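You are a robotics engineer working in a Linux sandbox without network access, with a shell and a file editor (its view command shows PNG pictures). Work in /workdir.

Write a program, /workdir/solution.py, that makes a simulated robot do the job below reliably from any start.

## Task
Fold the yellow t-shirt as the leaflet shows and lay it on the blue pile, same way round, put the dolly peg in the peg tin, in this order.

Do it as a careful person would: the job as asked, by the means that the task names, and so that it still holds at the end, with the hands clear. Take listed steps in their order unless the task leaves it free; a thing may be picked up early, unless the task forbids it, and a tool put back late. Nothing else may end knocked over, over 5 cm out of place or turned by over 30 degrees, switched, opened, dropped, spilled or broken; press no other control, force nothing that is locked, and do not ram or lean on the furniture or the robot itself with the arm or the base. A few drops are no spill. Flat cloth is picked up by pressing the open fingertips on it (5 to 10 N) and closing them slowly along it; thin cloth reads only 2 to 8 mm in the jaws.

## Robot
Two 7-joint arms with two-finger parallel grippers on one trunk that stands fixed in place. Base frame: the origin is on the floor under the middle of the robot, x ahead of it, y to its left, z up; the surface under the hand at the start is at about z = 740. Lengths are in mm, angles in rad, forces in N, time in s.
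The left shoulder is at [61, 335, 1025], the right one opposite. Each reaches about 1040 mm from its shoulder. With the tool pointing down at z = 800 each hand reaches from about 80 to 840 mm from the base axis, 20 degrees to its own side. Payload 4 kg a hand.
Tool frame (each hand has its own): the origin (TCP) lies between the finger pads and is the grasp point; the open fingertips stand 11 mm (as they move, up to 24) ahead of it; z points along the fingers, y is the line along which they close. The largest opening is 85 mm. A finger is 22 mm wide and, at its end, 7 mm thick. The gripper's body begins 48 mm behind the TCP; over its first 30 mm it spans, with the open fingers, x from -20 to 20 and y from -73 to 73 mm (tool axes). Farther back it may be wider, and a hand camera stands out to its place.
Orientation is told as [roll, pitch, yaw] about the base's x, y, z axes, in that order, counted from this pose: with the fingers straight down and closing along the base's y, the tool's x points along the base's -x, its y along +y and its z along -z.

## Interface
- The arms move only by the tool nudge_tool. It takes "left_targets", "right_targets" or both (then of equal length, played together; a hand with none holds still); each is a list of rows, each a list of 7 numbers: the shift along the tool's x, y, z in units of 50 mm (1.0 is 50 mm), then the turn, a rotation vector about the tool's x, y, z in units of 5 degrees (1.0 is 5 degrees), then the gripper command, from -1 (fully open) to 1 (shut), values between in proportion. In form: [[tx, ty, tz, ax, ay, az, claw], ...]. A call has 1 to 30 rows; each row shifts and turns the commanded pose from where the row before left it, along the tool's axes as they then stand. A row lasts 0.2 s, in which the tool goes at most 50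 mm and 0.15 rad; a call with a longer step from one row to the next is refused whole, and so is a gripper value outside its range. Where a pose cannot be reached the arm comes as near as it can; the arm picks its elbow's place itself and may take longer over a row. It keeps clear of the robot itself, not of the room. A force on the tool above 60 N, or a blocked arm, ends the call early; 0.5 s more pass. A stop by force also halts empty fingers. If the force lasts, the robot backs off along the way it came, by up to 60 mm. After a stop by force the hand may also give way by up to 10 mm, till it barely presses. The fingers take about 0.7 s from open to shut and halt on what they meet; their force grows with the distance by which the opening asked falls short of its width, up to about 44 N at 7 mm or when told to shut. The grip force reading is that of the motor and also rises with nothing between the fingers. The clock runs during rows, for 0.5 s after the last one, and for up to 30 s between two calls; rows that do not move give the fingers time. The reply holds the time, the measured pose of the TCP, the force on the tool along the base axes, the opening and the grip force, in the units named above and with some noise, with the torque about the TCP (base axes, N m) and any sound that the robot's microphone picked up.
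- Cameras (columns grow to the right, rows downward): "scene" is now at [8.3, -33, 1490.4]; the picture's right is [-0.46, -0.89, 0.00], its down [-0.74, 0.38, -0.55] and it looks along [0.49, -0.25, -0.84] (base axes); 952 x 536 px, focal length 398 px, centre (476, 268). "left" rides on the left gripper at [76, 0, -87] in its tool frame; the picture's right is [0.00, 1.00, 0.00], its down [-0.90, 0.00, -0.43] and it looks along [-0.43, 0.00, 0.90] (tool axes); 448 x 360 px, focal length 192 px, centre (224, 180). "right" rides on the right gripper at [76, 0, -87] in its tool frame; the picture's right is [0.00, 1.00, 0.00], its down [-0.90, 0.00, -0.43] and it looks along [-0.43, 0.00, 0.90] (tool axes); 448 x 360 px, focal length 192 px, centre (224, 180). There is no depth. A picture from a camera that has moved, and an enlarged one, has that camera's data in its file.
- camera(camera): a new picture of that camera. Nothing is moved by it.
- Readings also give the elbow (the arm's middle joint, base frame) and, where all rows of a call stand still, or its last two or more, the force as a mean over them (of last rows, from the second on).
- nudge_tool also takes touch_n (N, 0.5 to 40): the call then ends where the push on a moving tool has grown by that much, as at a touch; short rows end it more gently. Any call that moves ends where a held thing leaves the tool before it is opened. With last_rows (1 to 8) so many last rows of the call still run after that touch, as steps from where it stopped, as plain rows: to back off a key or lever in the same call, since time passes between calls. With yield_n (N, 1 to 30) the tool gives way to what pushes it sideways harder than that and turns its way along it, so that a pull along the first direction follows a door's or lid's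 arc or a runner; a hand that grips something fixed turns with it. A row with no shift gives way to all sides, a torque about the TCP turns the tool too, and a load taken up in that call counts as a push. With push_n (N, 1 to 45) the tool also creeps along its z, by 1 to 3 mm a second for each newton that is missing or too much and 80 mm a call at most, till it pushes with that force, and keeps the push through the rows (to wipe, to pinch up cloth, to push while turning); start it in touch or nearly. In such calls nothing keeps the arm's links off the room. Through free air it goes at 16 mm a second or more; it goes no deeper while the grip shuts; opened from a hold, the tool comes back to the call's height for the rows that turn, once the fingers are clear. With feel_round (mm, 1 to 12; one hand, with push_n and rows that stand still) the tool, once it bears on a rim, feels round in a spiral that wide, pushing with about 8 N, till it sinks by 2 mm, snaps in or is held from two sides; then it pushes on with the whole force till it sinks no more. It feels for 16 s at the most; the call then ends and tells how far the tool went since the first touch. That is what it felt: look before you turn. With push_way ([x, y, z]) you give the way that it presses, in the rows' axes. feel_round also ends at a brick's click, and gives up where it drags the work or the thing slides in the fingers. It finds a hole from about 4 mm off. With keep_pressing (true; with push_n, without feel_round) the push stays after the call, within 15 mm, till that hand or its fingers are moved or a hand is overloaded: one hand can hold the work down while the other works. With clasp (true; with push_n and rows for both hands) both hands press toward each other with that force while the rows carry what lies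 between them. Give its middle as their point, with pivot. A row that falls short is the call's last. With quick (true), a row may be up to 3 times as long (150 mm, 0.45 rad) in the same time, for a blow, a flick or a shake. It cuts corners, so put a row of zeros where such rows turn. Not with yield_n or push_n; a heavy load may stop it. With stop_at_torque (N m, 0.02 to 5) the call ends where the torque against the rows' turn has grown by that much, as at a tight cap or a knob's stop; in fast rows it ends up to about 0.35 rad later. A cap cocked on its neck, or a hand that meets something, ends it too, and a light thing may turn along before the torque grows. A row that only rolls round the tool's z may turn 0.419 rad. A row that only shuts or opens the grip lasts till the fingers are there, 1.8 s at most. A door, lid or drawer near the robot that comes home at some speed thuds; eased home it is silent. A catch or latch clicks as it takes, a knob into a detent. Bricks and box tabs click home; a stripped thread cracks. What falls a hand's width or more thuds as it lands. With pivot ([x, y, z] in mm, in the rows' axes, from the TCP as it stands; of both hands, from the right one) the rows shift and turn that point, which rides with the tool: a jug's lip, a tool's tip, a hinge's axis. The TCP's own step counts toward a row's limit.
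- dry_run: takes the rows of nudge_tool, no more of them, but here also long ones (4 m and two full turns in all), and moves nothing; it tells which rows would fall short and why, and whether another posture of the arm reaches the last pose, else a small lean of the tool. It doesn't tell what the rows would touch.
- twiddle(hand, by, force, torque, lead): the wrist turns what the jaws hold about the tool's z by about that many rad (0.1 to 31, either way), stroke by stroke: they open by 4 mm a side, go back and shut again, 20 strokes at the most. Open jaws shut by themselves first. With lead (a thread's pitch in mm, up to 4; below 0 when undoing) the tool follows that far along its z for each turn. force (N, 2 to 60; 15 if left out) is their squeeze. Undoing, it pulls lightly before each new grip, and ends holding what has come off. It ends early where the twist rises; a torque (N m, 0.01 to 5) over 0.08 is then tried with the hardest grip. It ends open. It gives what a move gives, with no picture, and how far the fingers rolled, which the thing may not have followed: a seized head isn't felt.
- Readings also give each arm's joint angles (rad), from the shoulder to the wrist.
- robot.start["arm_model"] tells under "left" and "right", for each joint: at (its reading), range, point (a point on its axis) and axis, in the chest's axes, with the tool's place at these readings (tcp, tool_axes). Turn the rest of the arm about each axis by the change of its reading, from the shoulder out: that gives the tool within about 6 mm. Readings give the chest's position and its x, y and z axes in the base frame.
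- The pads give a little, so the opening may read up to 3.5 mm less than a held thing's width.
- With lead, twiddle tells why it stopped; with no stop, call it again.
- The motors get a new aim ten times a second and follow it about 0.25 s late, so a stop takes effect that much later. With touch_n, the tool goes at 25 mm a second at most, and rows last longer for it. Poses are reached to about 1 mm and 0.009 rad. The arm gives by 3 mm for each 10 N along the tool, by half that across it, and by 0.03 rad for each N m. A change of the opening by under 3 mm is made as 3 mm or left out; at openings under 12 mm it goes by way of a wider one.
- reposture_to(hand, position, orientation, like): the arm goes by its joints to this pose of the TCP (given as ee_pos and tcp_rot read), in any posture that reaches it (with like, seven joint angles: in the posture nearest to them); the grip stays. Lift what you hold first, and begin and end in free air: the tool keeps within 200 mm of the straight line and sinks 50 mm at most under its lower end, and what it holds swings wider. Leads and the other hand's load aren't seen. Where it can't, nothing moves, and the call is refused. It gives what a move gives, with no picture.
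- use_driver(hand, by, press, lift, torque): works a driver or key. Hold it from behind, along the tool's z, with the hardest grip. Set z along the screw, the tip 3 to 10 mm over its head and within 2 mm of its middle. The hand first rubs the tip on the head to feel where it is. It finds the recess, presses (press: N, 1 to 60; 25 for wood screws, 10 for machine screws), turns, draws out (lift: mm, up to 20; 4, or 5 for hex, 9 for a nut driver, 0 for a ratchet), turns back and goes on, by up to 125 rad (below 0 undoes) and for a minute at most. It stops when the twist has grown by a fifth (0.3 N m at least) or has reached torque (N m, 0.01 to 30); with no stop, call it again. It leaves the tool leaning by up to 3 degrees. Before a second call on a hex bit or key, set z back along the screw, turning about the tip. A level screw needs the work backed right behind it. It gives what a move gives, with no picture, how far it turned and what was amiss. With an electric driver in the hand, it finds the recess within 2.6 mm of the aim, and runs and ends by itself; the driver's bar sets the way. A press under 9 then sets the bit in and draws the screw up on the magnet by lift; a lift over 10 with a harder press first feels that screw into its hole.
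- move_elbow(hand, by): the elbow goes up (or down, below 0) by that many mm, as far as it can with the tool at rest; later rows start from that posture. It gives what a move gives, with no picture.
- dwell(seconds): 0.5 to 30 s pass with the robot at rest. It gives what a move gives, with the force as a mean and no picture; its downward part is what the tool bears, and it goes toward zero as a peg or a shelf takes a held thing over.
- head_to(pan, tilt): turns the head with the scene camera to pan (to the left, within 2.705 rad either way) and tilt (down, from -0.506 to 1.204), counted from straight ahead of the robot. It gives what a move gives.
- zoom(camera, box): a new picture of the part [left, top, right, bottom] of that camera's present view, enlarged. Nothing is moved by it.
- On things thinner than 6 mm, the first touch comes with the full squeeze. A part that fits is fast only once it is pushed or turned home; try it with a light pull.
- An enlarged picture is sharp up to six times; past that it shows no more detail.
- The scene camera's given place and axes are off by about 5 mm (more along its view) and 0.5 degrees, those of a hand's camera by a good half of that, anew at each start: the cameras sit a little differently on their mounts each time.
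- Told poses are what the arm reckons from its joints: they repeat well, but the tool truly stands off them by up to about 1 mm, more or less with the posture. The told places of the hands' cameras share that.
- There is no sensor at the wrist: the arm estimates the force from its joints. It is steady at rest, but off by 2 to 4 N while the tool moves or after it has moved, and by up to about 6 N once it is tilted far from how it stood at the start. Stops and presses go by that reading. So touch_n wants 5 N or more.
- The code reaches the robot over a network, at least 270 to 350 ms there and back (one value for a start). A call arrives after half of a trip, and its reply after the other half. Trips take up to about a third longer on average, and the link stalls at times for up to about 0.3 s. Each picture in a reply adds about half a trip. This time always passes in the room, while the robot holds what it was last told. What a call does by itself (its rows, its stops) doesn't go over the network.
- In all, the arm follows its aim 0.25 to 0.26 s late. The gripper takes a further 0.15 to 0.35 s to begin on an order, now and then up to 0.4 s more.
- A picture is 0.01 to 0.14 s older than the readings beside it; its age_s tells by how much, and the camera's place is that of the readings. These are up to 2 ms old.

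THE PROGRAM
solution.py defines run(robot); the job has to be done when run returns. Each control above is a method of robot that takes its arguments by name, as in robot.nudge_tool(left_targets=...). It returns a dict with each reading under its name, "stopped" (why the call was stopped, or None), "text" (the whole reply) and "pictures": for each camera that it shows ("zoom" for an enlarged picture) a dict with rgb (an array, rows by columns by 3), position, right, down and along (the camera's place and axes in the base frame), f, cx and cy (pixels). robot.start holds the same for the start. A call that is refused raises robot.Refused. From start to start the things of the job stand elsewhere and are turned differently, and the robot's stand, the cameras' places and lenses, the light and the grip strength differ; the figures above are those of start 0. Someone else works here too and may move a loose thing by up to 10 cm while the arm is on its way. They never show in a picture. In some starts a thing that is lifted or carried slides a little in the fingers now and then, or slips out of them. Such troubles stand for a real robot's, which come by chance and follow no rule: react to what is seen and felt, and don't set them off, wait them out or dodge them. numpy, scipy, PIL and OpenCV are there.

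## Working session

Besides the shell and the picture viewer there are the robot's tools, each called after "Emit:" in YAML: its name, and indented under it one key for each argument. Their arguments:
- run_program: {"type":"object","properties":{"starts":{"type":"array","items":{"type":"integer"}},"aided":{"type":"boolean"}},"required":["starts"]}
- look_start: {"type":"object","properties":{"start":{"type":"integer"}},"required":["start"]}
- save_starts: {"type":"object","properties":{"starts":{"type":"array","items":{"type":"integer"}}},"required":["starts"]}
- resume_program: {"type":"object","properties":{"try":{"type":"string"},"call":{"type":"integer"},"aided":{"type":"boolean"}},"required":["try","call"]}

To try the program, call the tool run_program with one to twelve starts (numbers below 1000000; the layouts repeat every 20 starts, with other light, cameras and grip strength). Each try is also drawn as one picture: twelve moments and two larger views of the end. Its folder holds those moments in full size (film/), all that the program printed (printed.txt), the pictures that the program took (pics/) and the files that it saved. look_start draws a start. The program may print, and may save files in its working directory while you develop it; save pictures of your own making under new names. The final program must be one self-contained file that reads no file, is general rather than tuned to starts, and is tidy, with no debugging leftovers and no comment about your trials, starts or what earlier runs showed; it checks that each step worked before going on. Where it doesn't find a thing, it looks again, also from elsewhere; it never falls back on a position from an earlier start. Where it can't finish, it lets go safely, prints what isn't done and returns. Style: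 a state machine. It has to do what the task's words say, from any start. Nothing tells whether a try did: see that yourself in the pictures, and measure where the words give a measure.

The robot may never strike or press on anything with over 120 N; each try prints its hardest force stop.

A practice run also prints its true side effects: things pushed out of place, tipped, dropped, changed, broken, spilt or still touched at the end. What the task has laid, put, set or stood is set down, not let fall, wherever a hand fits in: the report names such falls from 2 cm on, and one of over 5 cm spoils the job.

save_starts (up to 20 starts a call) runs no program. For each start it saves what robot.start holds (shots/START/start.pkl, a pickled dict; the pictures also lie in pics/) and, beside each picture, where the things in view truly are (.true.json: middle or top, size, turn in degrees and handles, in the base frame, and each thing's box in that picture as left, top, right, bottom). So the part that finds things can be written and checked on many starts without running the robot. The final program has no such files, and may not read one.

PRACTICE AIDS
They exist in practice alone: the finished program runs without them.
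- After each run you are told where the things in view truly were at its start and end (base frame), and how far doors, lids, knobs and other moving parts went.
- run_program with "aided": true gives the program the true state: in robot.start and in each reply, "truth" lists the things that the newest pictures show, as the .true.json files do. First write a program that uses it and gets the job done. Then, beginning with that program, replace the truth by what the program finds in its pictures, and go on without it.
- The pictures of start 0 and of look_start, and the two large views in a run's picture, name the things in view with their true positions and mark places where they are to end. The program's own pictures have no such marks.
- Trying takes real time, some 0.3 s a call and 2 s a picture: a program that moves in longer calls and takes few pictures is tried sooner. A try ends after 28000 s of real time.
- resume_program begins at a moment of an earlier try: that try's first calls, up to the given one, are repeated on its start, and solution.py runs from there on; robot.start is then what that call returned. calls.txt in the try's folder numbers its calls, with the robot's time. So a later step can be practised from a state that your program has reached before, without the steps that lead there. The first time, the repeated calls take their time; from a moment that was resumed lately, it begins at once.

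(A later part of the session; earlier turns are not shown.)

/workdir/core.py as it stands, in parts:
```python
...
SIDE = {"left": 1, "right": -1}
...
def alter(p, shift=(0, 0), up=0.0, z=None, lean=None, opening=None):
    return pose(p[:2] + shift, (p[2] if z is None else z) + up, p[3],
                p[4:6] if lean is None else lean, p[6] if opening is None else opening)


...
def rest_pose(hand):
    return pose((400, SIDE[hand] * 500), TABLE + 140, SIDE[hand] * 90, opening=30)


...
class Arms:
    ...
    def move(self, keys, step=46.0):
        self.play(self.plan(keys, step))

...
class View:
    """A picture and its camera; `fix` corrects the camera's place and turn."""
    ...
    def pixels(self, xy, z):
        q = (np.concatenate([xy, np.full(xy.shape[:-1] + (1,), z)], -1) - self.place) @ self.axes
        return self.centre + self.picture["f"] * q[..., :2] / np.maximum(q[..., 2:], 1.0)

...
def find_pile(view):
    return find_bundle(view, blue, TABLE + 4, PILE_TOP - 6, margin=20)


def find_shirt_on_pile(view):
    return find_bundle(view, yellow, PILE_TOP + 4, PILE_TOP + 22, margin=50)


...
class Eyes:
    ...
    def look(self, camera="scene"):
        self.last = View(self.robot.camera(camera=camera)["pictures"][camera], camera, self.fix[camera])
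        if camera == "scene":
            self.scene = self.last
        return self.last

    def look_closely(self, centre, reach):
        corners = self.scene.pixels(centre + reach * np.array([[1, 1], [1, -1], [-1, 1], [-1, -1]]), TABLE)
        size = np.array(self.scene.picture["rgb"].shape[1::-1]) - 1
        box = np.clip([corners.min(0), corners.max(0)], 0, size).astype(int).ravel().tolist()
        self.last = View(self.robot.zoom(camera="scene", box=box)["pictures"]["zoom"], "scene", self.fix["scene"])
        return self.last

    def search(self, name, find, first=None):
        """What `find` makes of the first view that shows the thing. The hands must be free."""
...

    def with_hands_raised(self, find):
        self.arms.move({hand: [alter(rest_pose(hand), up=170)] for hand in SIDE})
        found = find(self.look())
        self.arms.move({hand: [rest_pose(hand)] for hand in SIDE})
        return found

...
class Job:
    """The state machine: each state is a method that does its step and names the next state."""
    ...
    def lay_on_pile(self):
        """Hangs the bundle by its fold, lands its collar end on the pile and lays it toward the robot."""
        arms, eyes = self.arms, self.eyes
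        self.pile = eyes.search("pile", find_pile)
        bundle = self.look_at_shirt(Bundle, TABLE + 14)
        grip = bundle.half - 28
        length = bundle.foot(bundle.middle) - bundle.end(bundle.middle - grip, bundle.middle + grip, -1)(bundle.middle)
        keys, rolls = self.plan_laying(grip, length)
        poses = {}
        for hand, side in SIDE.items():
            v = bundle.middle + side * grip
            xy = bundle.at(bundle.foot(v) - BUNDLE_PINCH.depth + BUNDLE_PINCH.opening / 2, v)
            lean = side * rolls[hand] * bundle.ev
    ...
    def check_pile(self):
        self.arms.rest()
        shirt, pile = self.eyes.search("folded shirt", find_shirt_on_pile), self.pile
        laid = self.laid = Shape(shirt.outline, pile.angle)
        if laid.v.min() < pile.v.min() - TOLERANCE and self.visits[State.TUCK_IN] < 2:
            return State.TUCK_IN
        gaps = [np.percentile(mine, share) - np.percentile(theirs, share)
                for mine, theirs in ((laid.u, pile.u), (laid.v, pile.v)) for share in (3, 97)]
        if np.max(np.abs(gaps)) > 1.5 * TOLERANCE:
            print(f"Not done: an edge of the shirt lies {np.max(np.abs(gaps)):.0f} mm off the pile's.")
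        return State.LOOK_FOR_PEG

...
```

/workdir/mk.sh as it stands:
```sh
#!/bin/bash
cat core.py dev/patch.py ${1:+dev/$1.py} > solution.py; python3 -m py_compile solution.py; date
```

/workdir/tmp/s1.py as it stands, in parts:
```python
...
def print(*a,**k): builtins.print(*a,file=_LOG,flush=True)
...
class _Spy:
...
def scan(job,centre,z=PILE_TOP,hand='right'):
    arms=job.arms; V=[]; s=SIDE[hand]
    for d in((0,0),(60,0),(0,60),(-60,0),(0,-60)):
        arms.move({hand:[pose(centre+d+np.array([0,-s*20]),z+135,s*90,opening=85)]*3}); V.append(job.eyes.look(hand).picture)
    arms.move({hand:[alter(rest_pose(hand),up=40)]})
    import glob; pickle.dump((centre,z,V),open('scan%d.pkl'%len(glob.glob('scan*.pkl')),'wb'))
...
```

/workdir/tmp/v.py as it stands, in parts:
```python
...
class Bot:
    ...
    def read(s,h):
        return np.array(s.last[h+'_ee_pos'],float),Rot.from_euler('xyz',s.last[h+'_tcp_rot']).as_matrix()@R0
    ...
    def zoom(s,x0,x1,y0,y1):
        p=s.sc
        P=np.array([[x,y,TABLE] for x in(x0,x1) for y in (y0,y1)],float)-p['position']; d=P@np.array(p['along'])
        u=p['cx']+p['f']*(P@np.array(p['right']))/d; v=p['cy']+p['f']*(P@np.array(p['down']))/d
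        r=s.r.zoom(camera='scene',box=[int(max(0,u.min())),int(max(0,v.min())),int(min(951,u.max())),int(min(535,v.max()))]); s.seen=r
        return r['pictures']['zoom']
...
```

View /workdir/tmp/a.png

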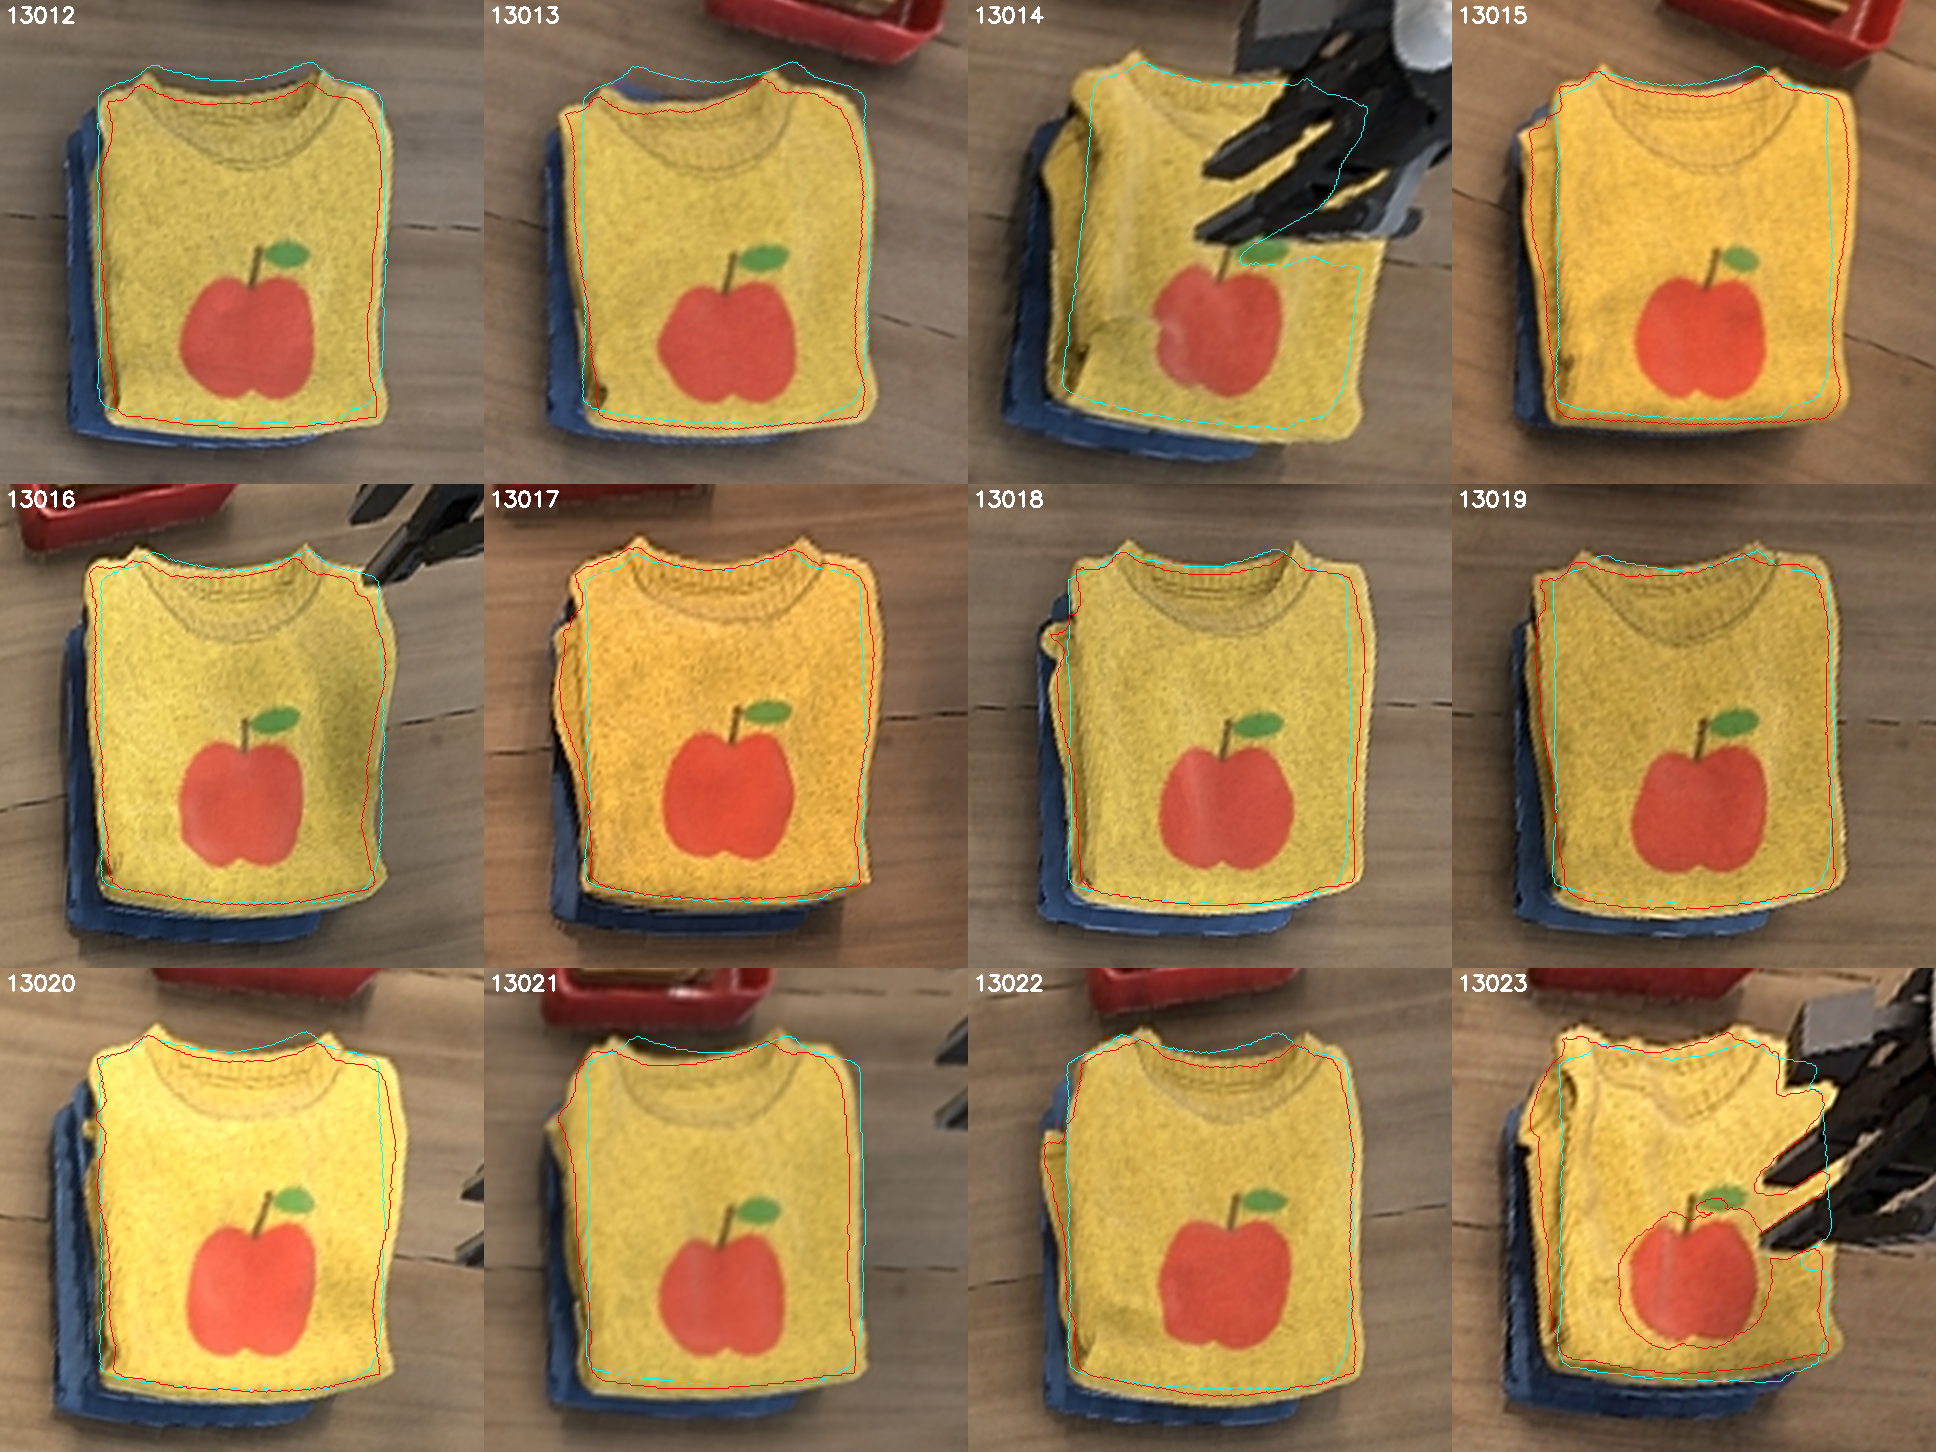

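```bash
cd /workdir && python3 - <<'E'
import sys,glob,json,cv2,numpy as np
sys.path.insert(0,'/workdir')
from core import *
def load(f):
    p=json.load(open(f[:-4]+'.json')); p['rgb']=cv2.imread(f)[...,::-1].copy(); return p
sol=lambda b:b.area/cv2.contourArea(cv2.convexHull(b.outline.astype('f4')))
rows=[]
for k in(13014,13021,13023):
    d=f'runs/066_start{k}'; T=[]
    for f in sorted(glob.glob(d+'/pics/*scene.png'))[1:]:
        v=View(load(f),'scene'); p=find_pile(v); s=find_shirt_on_pile(v)
        if p: print(k,f[-13:-10],'pile',p.centre.round(),'%.1f %.0f %.0f sol %.3f'%(p.angle,2*p.half,p.length,sol(p)))
        if s:
            print(k,f[-13:-10],'laid',s.centre.round(),'%.1f %.0f %.0f sol %.3f'%(s.angle,2*s.half,s.length,sol(s)))
            if len(T)<3:
                c=v.pixels(s.centre[None],795)[0].astype(int); T.append(cv2.resize(cv2.imread(f)[c[1]-75:c[1]+75,c[0]-85:c[0]+85],(453,400),interpolation=cv2.INTER_CUBIC))
    rows.append(np.hstack(T+[cv2.imread(d+'/film.png')[600:1000,710:1210]]))
cv2.imwrite('tmp/a.png',np.vstack(rows))
E
```

```text
13014 006 pile [ 443. -579.] 186.5 165 223 sol 0.899
13014 007 pile [ 443. -579.] 186.2 165 223 sol 0.905
13014 008 pile [ 443. -579.] 186.4 165 223 sol 0.903
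13014 009 pile [ 443. -579.] 186.1 165 223 sol 0.903
13014 029 pile [ 443. -579.] 186.7 166 223 sol 0.902
13014 030 pile [ 443. -579.] 186.4 165 223 sol 0.902
13014 031 pile [ 443. -579.] 186.6 165 223 sol 0.903
13014 100 laid [416.   3.] 178.5 172 200 sol 0.950
13014 102 pile [ 442. -585.] 180.2 175 219 sol 0.970
13014 102 laid [416.   3.] 178.5 171 200 sol 0.949
13014 106 laid [415.   3.] 178.3 171 200 sol 0.953
13014 139 laid [ 442. -579.] 184.5 187 221 sol 0.953
13014 151 laid [ 441. -583.] 181.7 186 218 sol 0.947
13014 163 laid [ 441. -584.] 181.4 186 217 sol 0.947
13021 005 pile [ 379. -420.] 180.0 171 215 sol 0.971
13021 006 pile [ 379. -420.] 180.0 171 215 sol 0.971
13021 007 pile [ 379. -420.] 180.0 171 215 sol 0.971
13021 029 pile [ 379. -421.] 179.7 169 217 sol 0.969
13021 047 pile [ 379. -420.] 179.7 170 216 sol 0.971
13021 079 pile [ 379. -420.] 180.0 171 215 sol 0.971
13021 079 laid [348. -10.] 183.1 163 193 sol 0.962
13021 082 laid [348. -10.] 183.1 163 193 sol 0.963
13021 088 pile [ 379. -420.] 179.7 170 216 sol 0.970
13021 088 laid [536.  -3.] 176.9 210 248 sol 0.901
13021 114 laid [ 376. -412.] 183.9 167 213 sol 0.950
13021 123 laid [ 376. -413.] 183.9 168 213 sol 0.952
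13021 124 laid [ 376. -413.] 183.8 168 213 sol 0.951
13021 125 laid [ 376. -413.] 183.9 168 213 sol 0.951
13021 126 laid [ 376. -413.] 183.8 168 213 sol 0.951
13021 140 laid [ 376. -413.] 183.8 168 213 sol 0.952
13021 141 laid [ 376. -413.] 183.7 167 213 sol 0.951
13021 151 laid [ 376. -413.] 183.7 168 213 sol 0.951
13021 157 laid [ 376. -413.] 183.8 168 213 sol 0.950
13021 158 laid [ 376. -413.] 183.8 168 213 sol 0.951
13023 005 pile [ 439. -501.] 183.5 165 210 sol 0.957
13023 006 pile [ 439. -502.] 183.5 165 210 sol 0.954
13023 007 pile [ 439. -501.] 183.4 165 210 sol 0.957
13023 048 pile [ 440. -501.] 181.7 163 211 sol 0.965
13023 078 pile [ 439. -500.] 185.1 162 210 sol 0.936
13023 078 laid [419.  13.] 180.5 168 196 sol 0.963
13023 081 laid [418.  13.] 180.5 168 196 sol 0.964
13023 113 laid [ 444. -490.] 189.5 174 211 sol 0.698
13023 122 laid [ 443. -492.] 187.1 172 207 sol 0.701
13023 131 laid [ 444. -493.] 186.3 170 209 sol 0.695
13023 132 laid [ 444. -493.] 186.2 171 209 sol 0.695
13023 133 laid [ 444. -492.] 186.3 170 210 sol 0.696
13023 134 laid [ 444. -493.] 186.1 171 209 sol 0.696
13023 148 laid [ 444. -493.] 185.7 172 209 sol 0.696
13023 149 laid [ 444. -493.] 185.7 172 209 sol 0.697
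13023 158 laid [ 446. -488.] 172.9 159 215 sol 0.742
13023 164 laid [ 444. -492.] 186.7 170 210 sol 0.695
13023 165 laid [ 444. -492.] 186.8 170 210 sol 0.695
```

View /workdir/tmp/a.png

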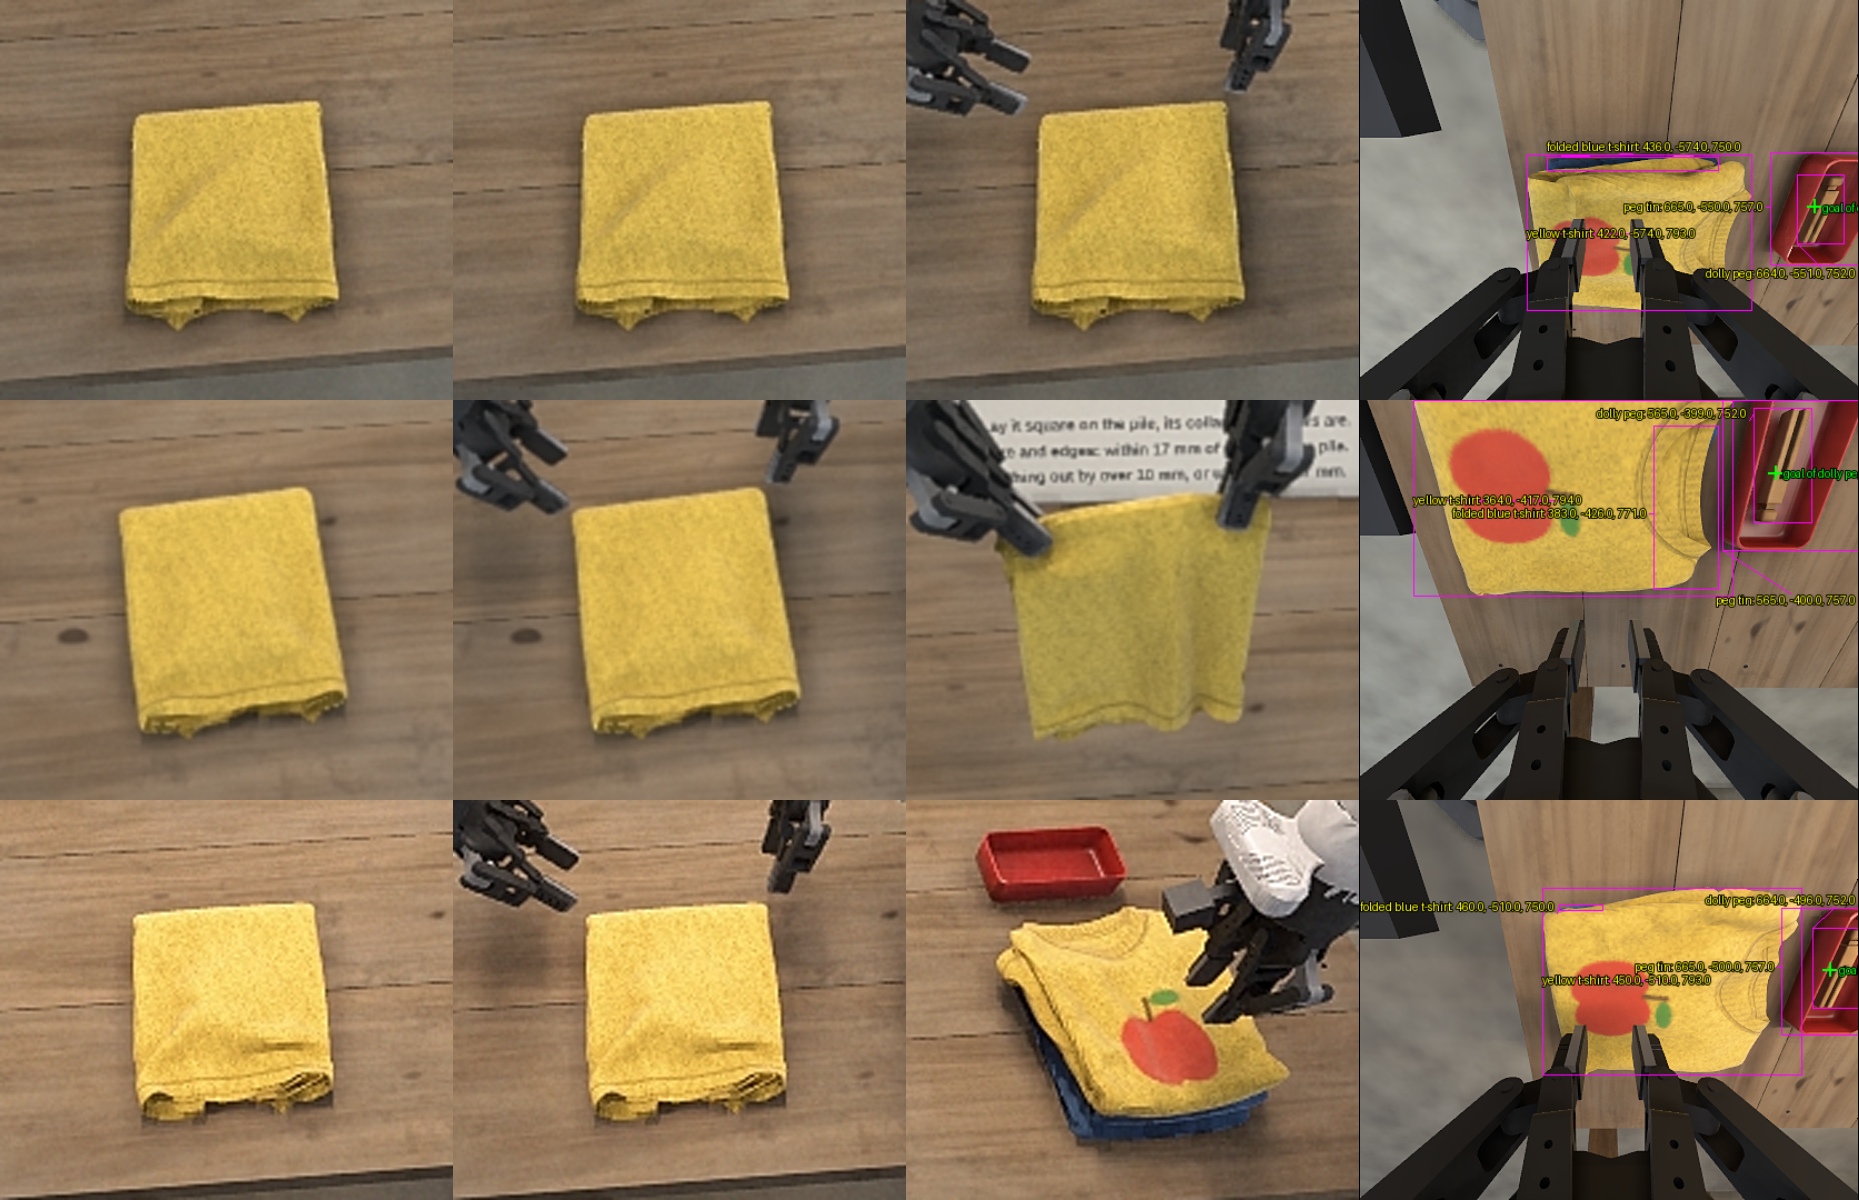

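```bash
cd /workdir && tail -1 runs/066_start13023/calls.txt; tail -1 runs/066_start13014/calls.txt; cat > dev/h4.py <<'E'
def run(robot):
    robot.start.setdefault('pictures',{})
    for h in SIDE: robot.start['pictures'].setdefault(h,dict(right=[1,0,0],down=[0,1,0],along=[0,0,1],position=[0,0,0],cx=0,cy=0))
    job=Job(_Spy(robot)); job.arms.move({hand:[alter(rest_pose(hand),up=170)] for hand in SIDE})
    b=find_shirt_on_pile(job.eyes.look()); job.eyes.look_closely(b.centre,170); scan(job,b.centre)
E
./mk.sh h4
```

```text
138 347.7 s camera
169 415.3 s camera
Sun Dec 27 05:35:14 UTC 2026
```

Emit:
resume_program:
  try: "066_start13023"
  call: 138
  aided: true

```text
start 13023: the program ran to its end; ended at 363 s after 14 calls; force stops 0; side effects: none; picture: runs/067_start13023/film.png
truly, at the start (base frame, mm): yellow t-shirt middle [578.0, -29.0, 742.0], its own corners (two of the hem, then the upper outer ends) [[349.0, 140.0, 742.0], [345.0, -193.0, 742.0], [690.0, -283.0, 743.0], [696.0, 222.0, 743.0]], the middle of its top edge [781.0, -32.0, 742.0], 100% lying open; dolly peg middle [383.0, 363.0, 748.0], turned -163.0 degrees; peg tin top [665.0, -500.0, 744.0], turned -90.0 degrees; folded blue t-shirt middle [459.0, -515.0, 771.0], turned -86.0 degrees; folded blue t-shirt middle [460.0, -509.0, 750.0], turned -88.0 degrees; peg tin middle [665.0, -500.0, 757.0], turned -90.0 degrees
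truly, at the end (base frame, mm): yellow t-shirt middle [450.0, -510.0, 793.0], its own corners (two of the hem, then the upper outer ends) [[544.0, -435.0, 790.0], [544.0, -541.0, 788.0], [502.0, -472.0, 799.0], [483.0, -546.0, 791.0]], the middle of its top edge [563.0, -495.0, 783.0], 28% lying open; dolly peg middle [664.0, -496.0, 752.0], turned 91.0 degrees; peg tin top [665.0, -500.0, 744.0], turned -90.0 degrees; folded blue t-shirt middle [459.0, -516.0, 771.0], turned -86.0 degrees; folded blue t-shirt middle [460.0, -510.0, 750.0], turned -89.0 degrees; peg tin middle [665.0, -500.0, 757.0], turned -90.0 degrees
```

Emit:
resume_program:
  try: "066_start13014"
  call: 169
  aided: true

```text
start 13014: the program ran to its end; ended at 432 s after 14 calls; force stops 0; side effects: none; picture: runs/068_start13014/film.png
truly, at the start (base frame, mm): yellow t-shirt middle [549.0, -119.0, 742.0], its own corners (two of the hem, then the upper outer ends) [[338.0, 73.0, 742.0], [300.0, -258.0, 742.0], [634.0, -383.0, 743.0], [692.0, 118.0, 743.0]], the middle of its top edge [751.0, -142.0, 742.0], 100% lying open; dolly peg middle [383.0, 164.0, 748.0], turned 134.0 degrees; peg tin top [665.0, -550.0, 744.0], turned -90.0 degrees; folded blue t-shirt middle [438.0, -575.0, 771.0], turned -88.0 degrees; folded blue t-shirt middle [437.0, -571.0, 750.0], turned -91.0 degrees; peg tin middle [665.0, -550.0, 757.0], turned -90.0 degrees
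truly, at the end (base frame, mm): yellow t-shirt middle [422.0, -574.0, 793.0], its own corners (two of the hem, then the upper outer ends) [[512.0, -527.0, 786.0], [520.0, -627.0, 787.0], [452.0, -537.0, 794.0], [448.0, -615.0, 791.0]], the middle of its top edge [539.0, -573.0, 783.0], 28% lying open; dolly peg middle [664.0, -551.0, 752.0], turned 90.0 degrees; peg tin top [665.0, -550.0, 744.0], turned -90.0 degrees; folded blue t-shirt middle [438.0, -579.0, 771.0], turned -90.0 degrees; folded blue t-shirt middle [436.0, -574.0, 750.0], turned -92.0 degrees; peg tin middle [665.0, -550.0, 757.0], turned -90.0 degrees
```

```bash
cd /workdir && cp core.py solution.py; grep -h "TRUTH.*yellow" runs/067*/log.txt runs/068*/log.txt | grep -o "foot_top_z[^]]*]" | sort | uniq -c; python3 tmp/hm.py 067 068; cp tmp/a.png tmp/b.png; python3 - <<'E'
import glob,cv2,numpy as np
Z=[cv2.resize(cv2.imread(f),(853,480)) for f in sorted(glob.glob('runs/06[78]_start*/pics/*zoom.png'))]
cv2.imwrite('tmp/a.png',np.hstack([np.vstack(Z),cv2.resize(cv2.imread('tmp/b.png'),(864,960))]))
E
```

```text
067_start13023/scan0.pkl pct [ 6. 19. 22. 25. 30. 35.] up 13 q 0.49
068_start13014/scan0.pkl pct [ 2. 16. 19. 22. 27. 47.] up 28 q 0.58
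```

View /workdir/tmp/a.png

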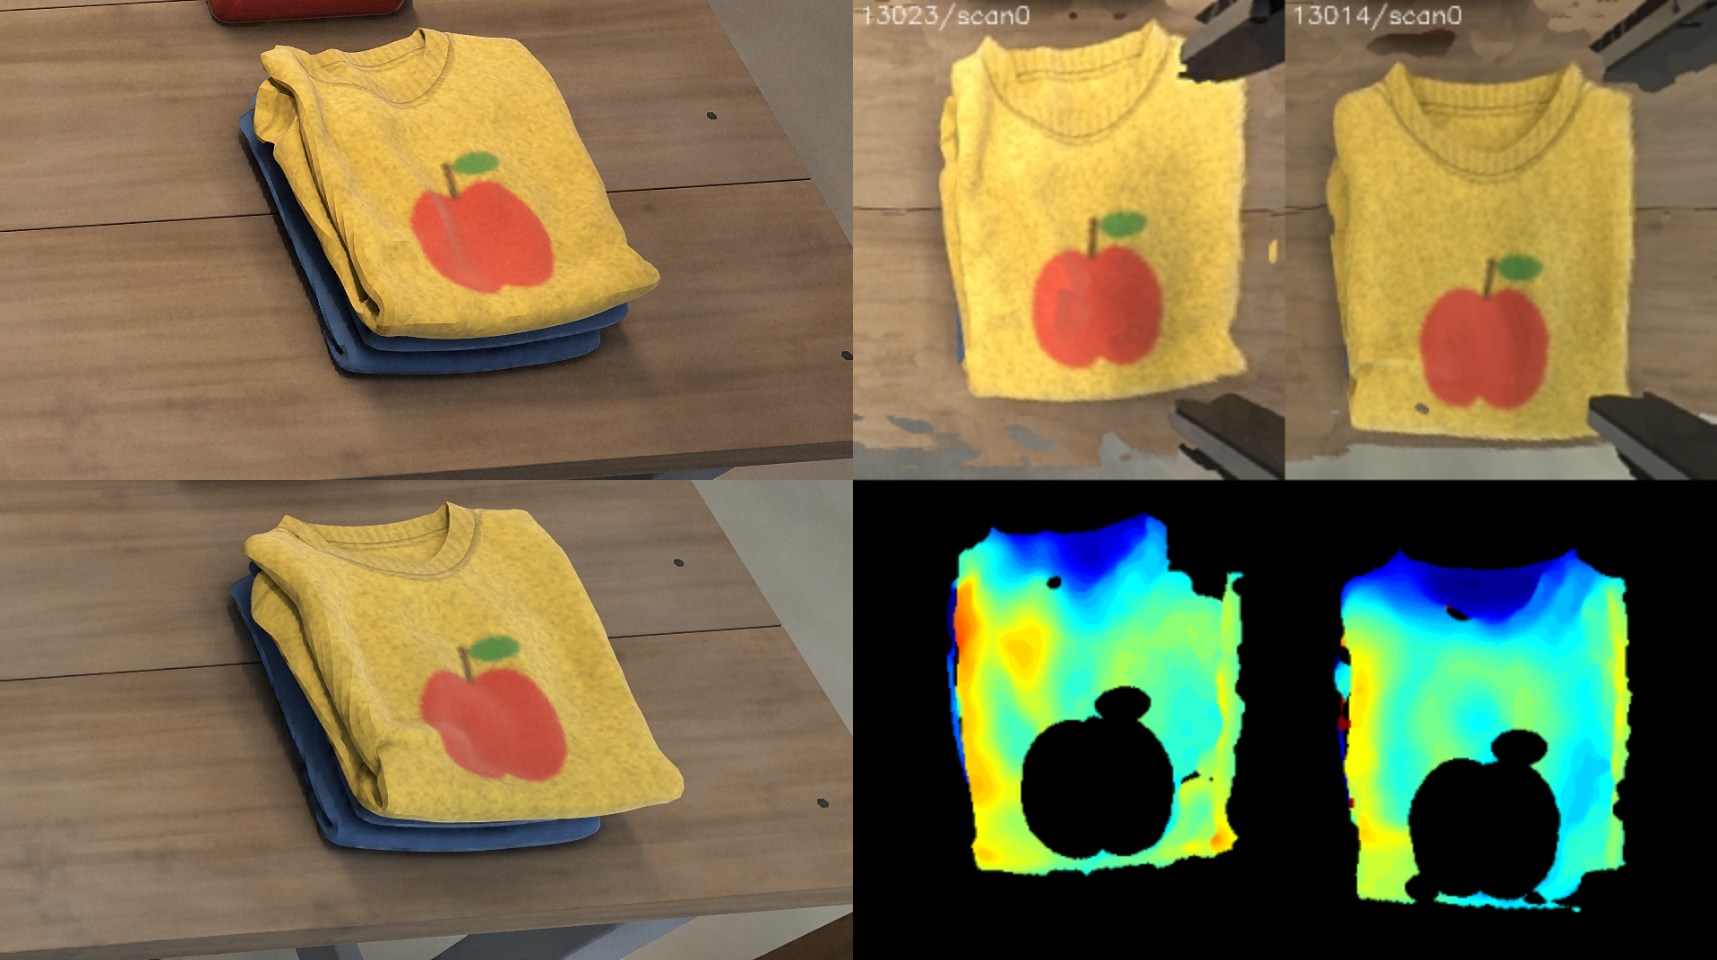

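```bash
cd /workdir && python3 - <<'E'
s=open('core.py').read()
def rep(a,b):
    global s
    assert s.count(a)==1,a
    s=s.replace(a,b)
rep('''    def with_hands_raised(self, find):
''','''    def search_whole(self, name, find):
        """For a thing that has to be measured, and that a resting hand may partly hide."""
        return self.with_hands_raised(find) or self.search(name, find)

    def with_hands_raised(self, find):
''')
rep('''        self.pile = eyes.search("pile", find_pile)
        bundle''','''        self.pile = eyes.search_whole("pile", find_pile)
        bundle''')
rep('''self.eyes.search("folded shirt", find_shirt_on_pile)''','''self.eyes.search_whole("folded shirt", find_shirt_on_pile)''')
open('core.py','w').write(s)
E
./mk.sh; timeout 500 python3 tmp/mime.py | sed 's/\[(.*)\] j6/j6/' | cut -c1-110; cp core.py solution.py; cp core.py old/core_069.py; python3 -m py_compile solution.py; awk 'length>120' solution.py | wc -l; cmp core.py solution.py && echo same
```

```text
 0 t327 CgLgLgLgPgPn j6 -0.9/-0.9 jmax 2.87 [pitch 20,10 roll 40/15]
 1 t296 LgLgLgPgPn j6 -0.8/-0.8 jmax 2.83 [pitch 15,10 roll 35/15]
 2 t327 CgLgLgLgPgPn j6 -0.7/-0.7 jmax 2.75 [pitch 15,0 roll 30/20]
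 3 t299 LgLgLgPgPn j6 -1.0/-0.9 jmax 2.74 [pitch 40,10 roll 45/15]
 4 t327 CgLgLgLgPgPn j6 -0.7/-0.7 jmax 2.63 [pitch 20,10 roll 40/25]
 5 t327 CgLgLgLgPgPn j6 -0.9/-0.9 jmax 2.68 [pitch 40,10 roll 35/15]
 6 t327 CgLgLgLgPgPn j6 -0.5/-0.5 jmax 2.74 [pitch 15,-10 roll 20/25]
 7 t297 LgLgLgPgPn j6 -0.9/-0.8 jmax 2.70 [pitch 15,10 roll 25/30]
 8 t296 LgLgLgPgPn j6 -0.7/-0.7 jmax 2.65 [pitch 15,10 roll 25/25]
 9 t326 CgLgLgLgPgPn j6 -0.8/-0.8 jmax 2.61 [pitch 30,10 roll 30/15]
10 t297 LgLgLgPgPn j6 -0.9/-0.9 jmax 2.77 [pitch 15,10 roll 30/15]
11 t326 CgLgLgLgPgPn j6 -0.9/-0.9 jmax 2.71 [pitch 15,10 roll 35/15]
12 t296 LgLgLgPgPn j6 -0.7/-0.6 jmax 2.73 [pitch 15,10 roll 20/30]
13 t325 CgLgLgLgPgPn j6 -0.5/-0.5 jmax 2.67 [pitch 15,10 roll 20/20]
14 t329 CgLgLgLgPgPn j6 -0.9/-0.9 jmax 2.71 [pitch 50,10 roll 50/15]
15 t297 LgLgLgPgPn j6 -0.6/-0.6 jmax 2.77 [pitch 15,10 roll 20/15]
16 t297 LgLgLgPgPn j6 -0.8/-0.7 jmax 2.59 [pitch 30,10 roll 40/15]
17 t296 LgLgLgPgPn j6 -0.7/-0.6 jmax 2.70 [pitch 15,10 roll 30/25]
18 t296 LgLgLgPgPn j6 -0.8/-0.8 jmax 2.66 [pitch 15,10 roll 25/20]
19 t297 LgLgLgPgPn j6 -0.8/-0.8 jmax 2.62 [pitch 15,10 roll 35/15]
0
same
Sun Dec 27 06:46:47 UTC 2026
```

```bash
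cd /workdir && cmp core.py solution.py && echo same && wc -l solution.py && ls runs | tail -5
```

```text
same
1233 solution.py
066_start13021
066_start13022
066_start13023
067_start13023
068_start13014
```

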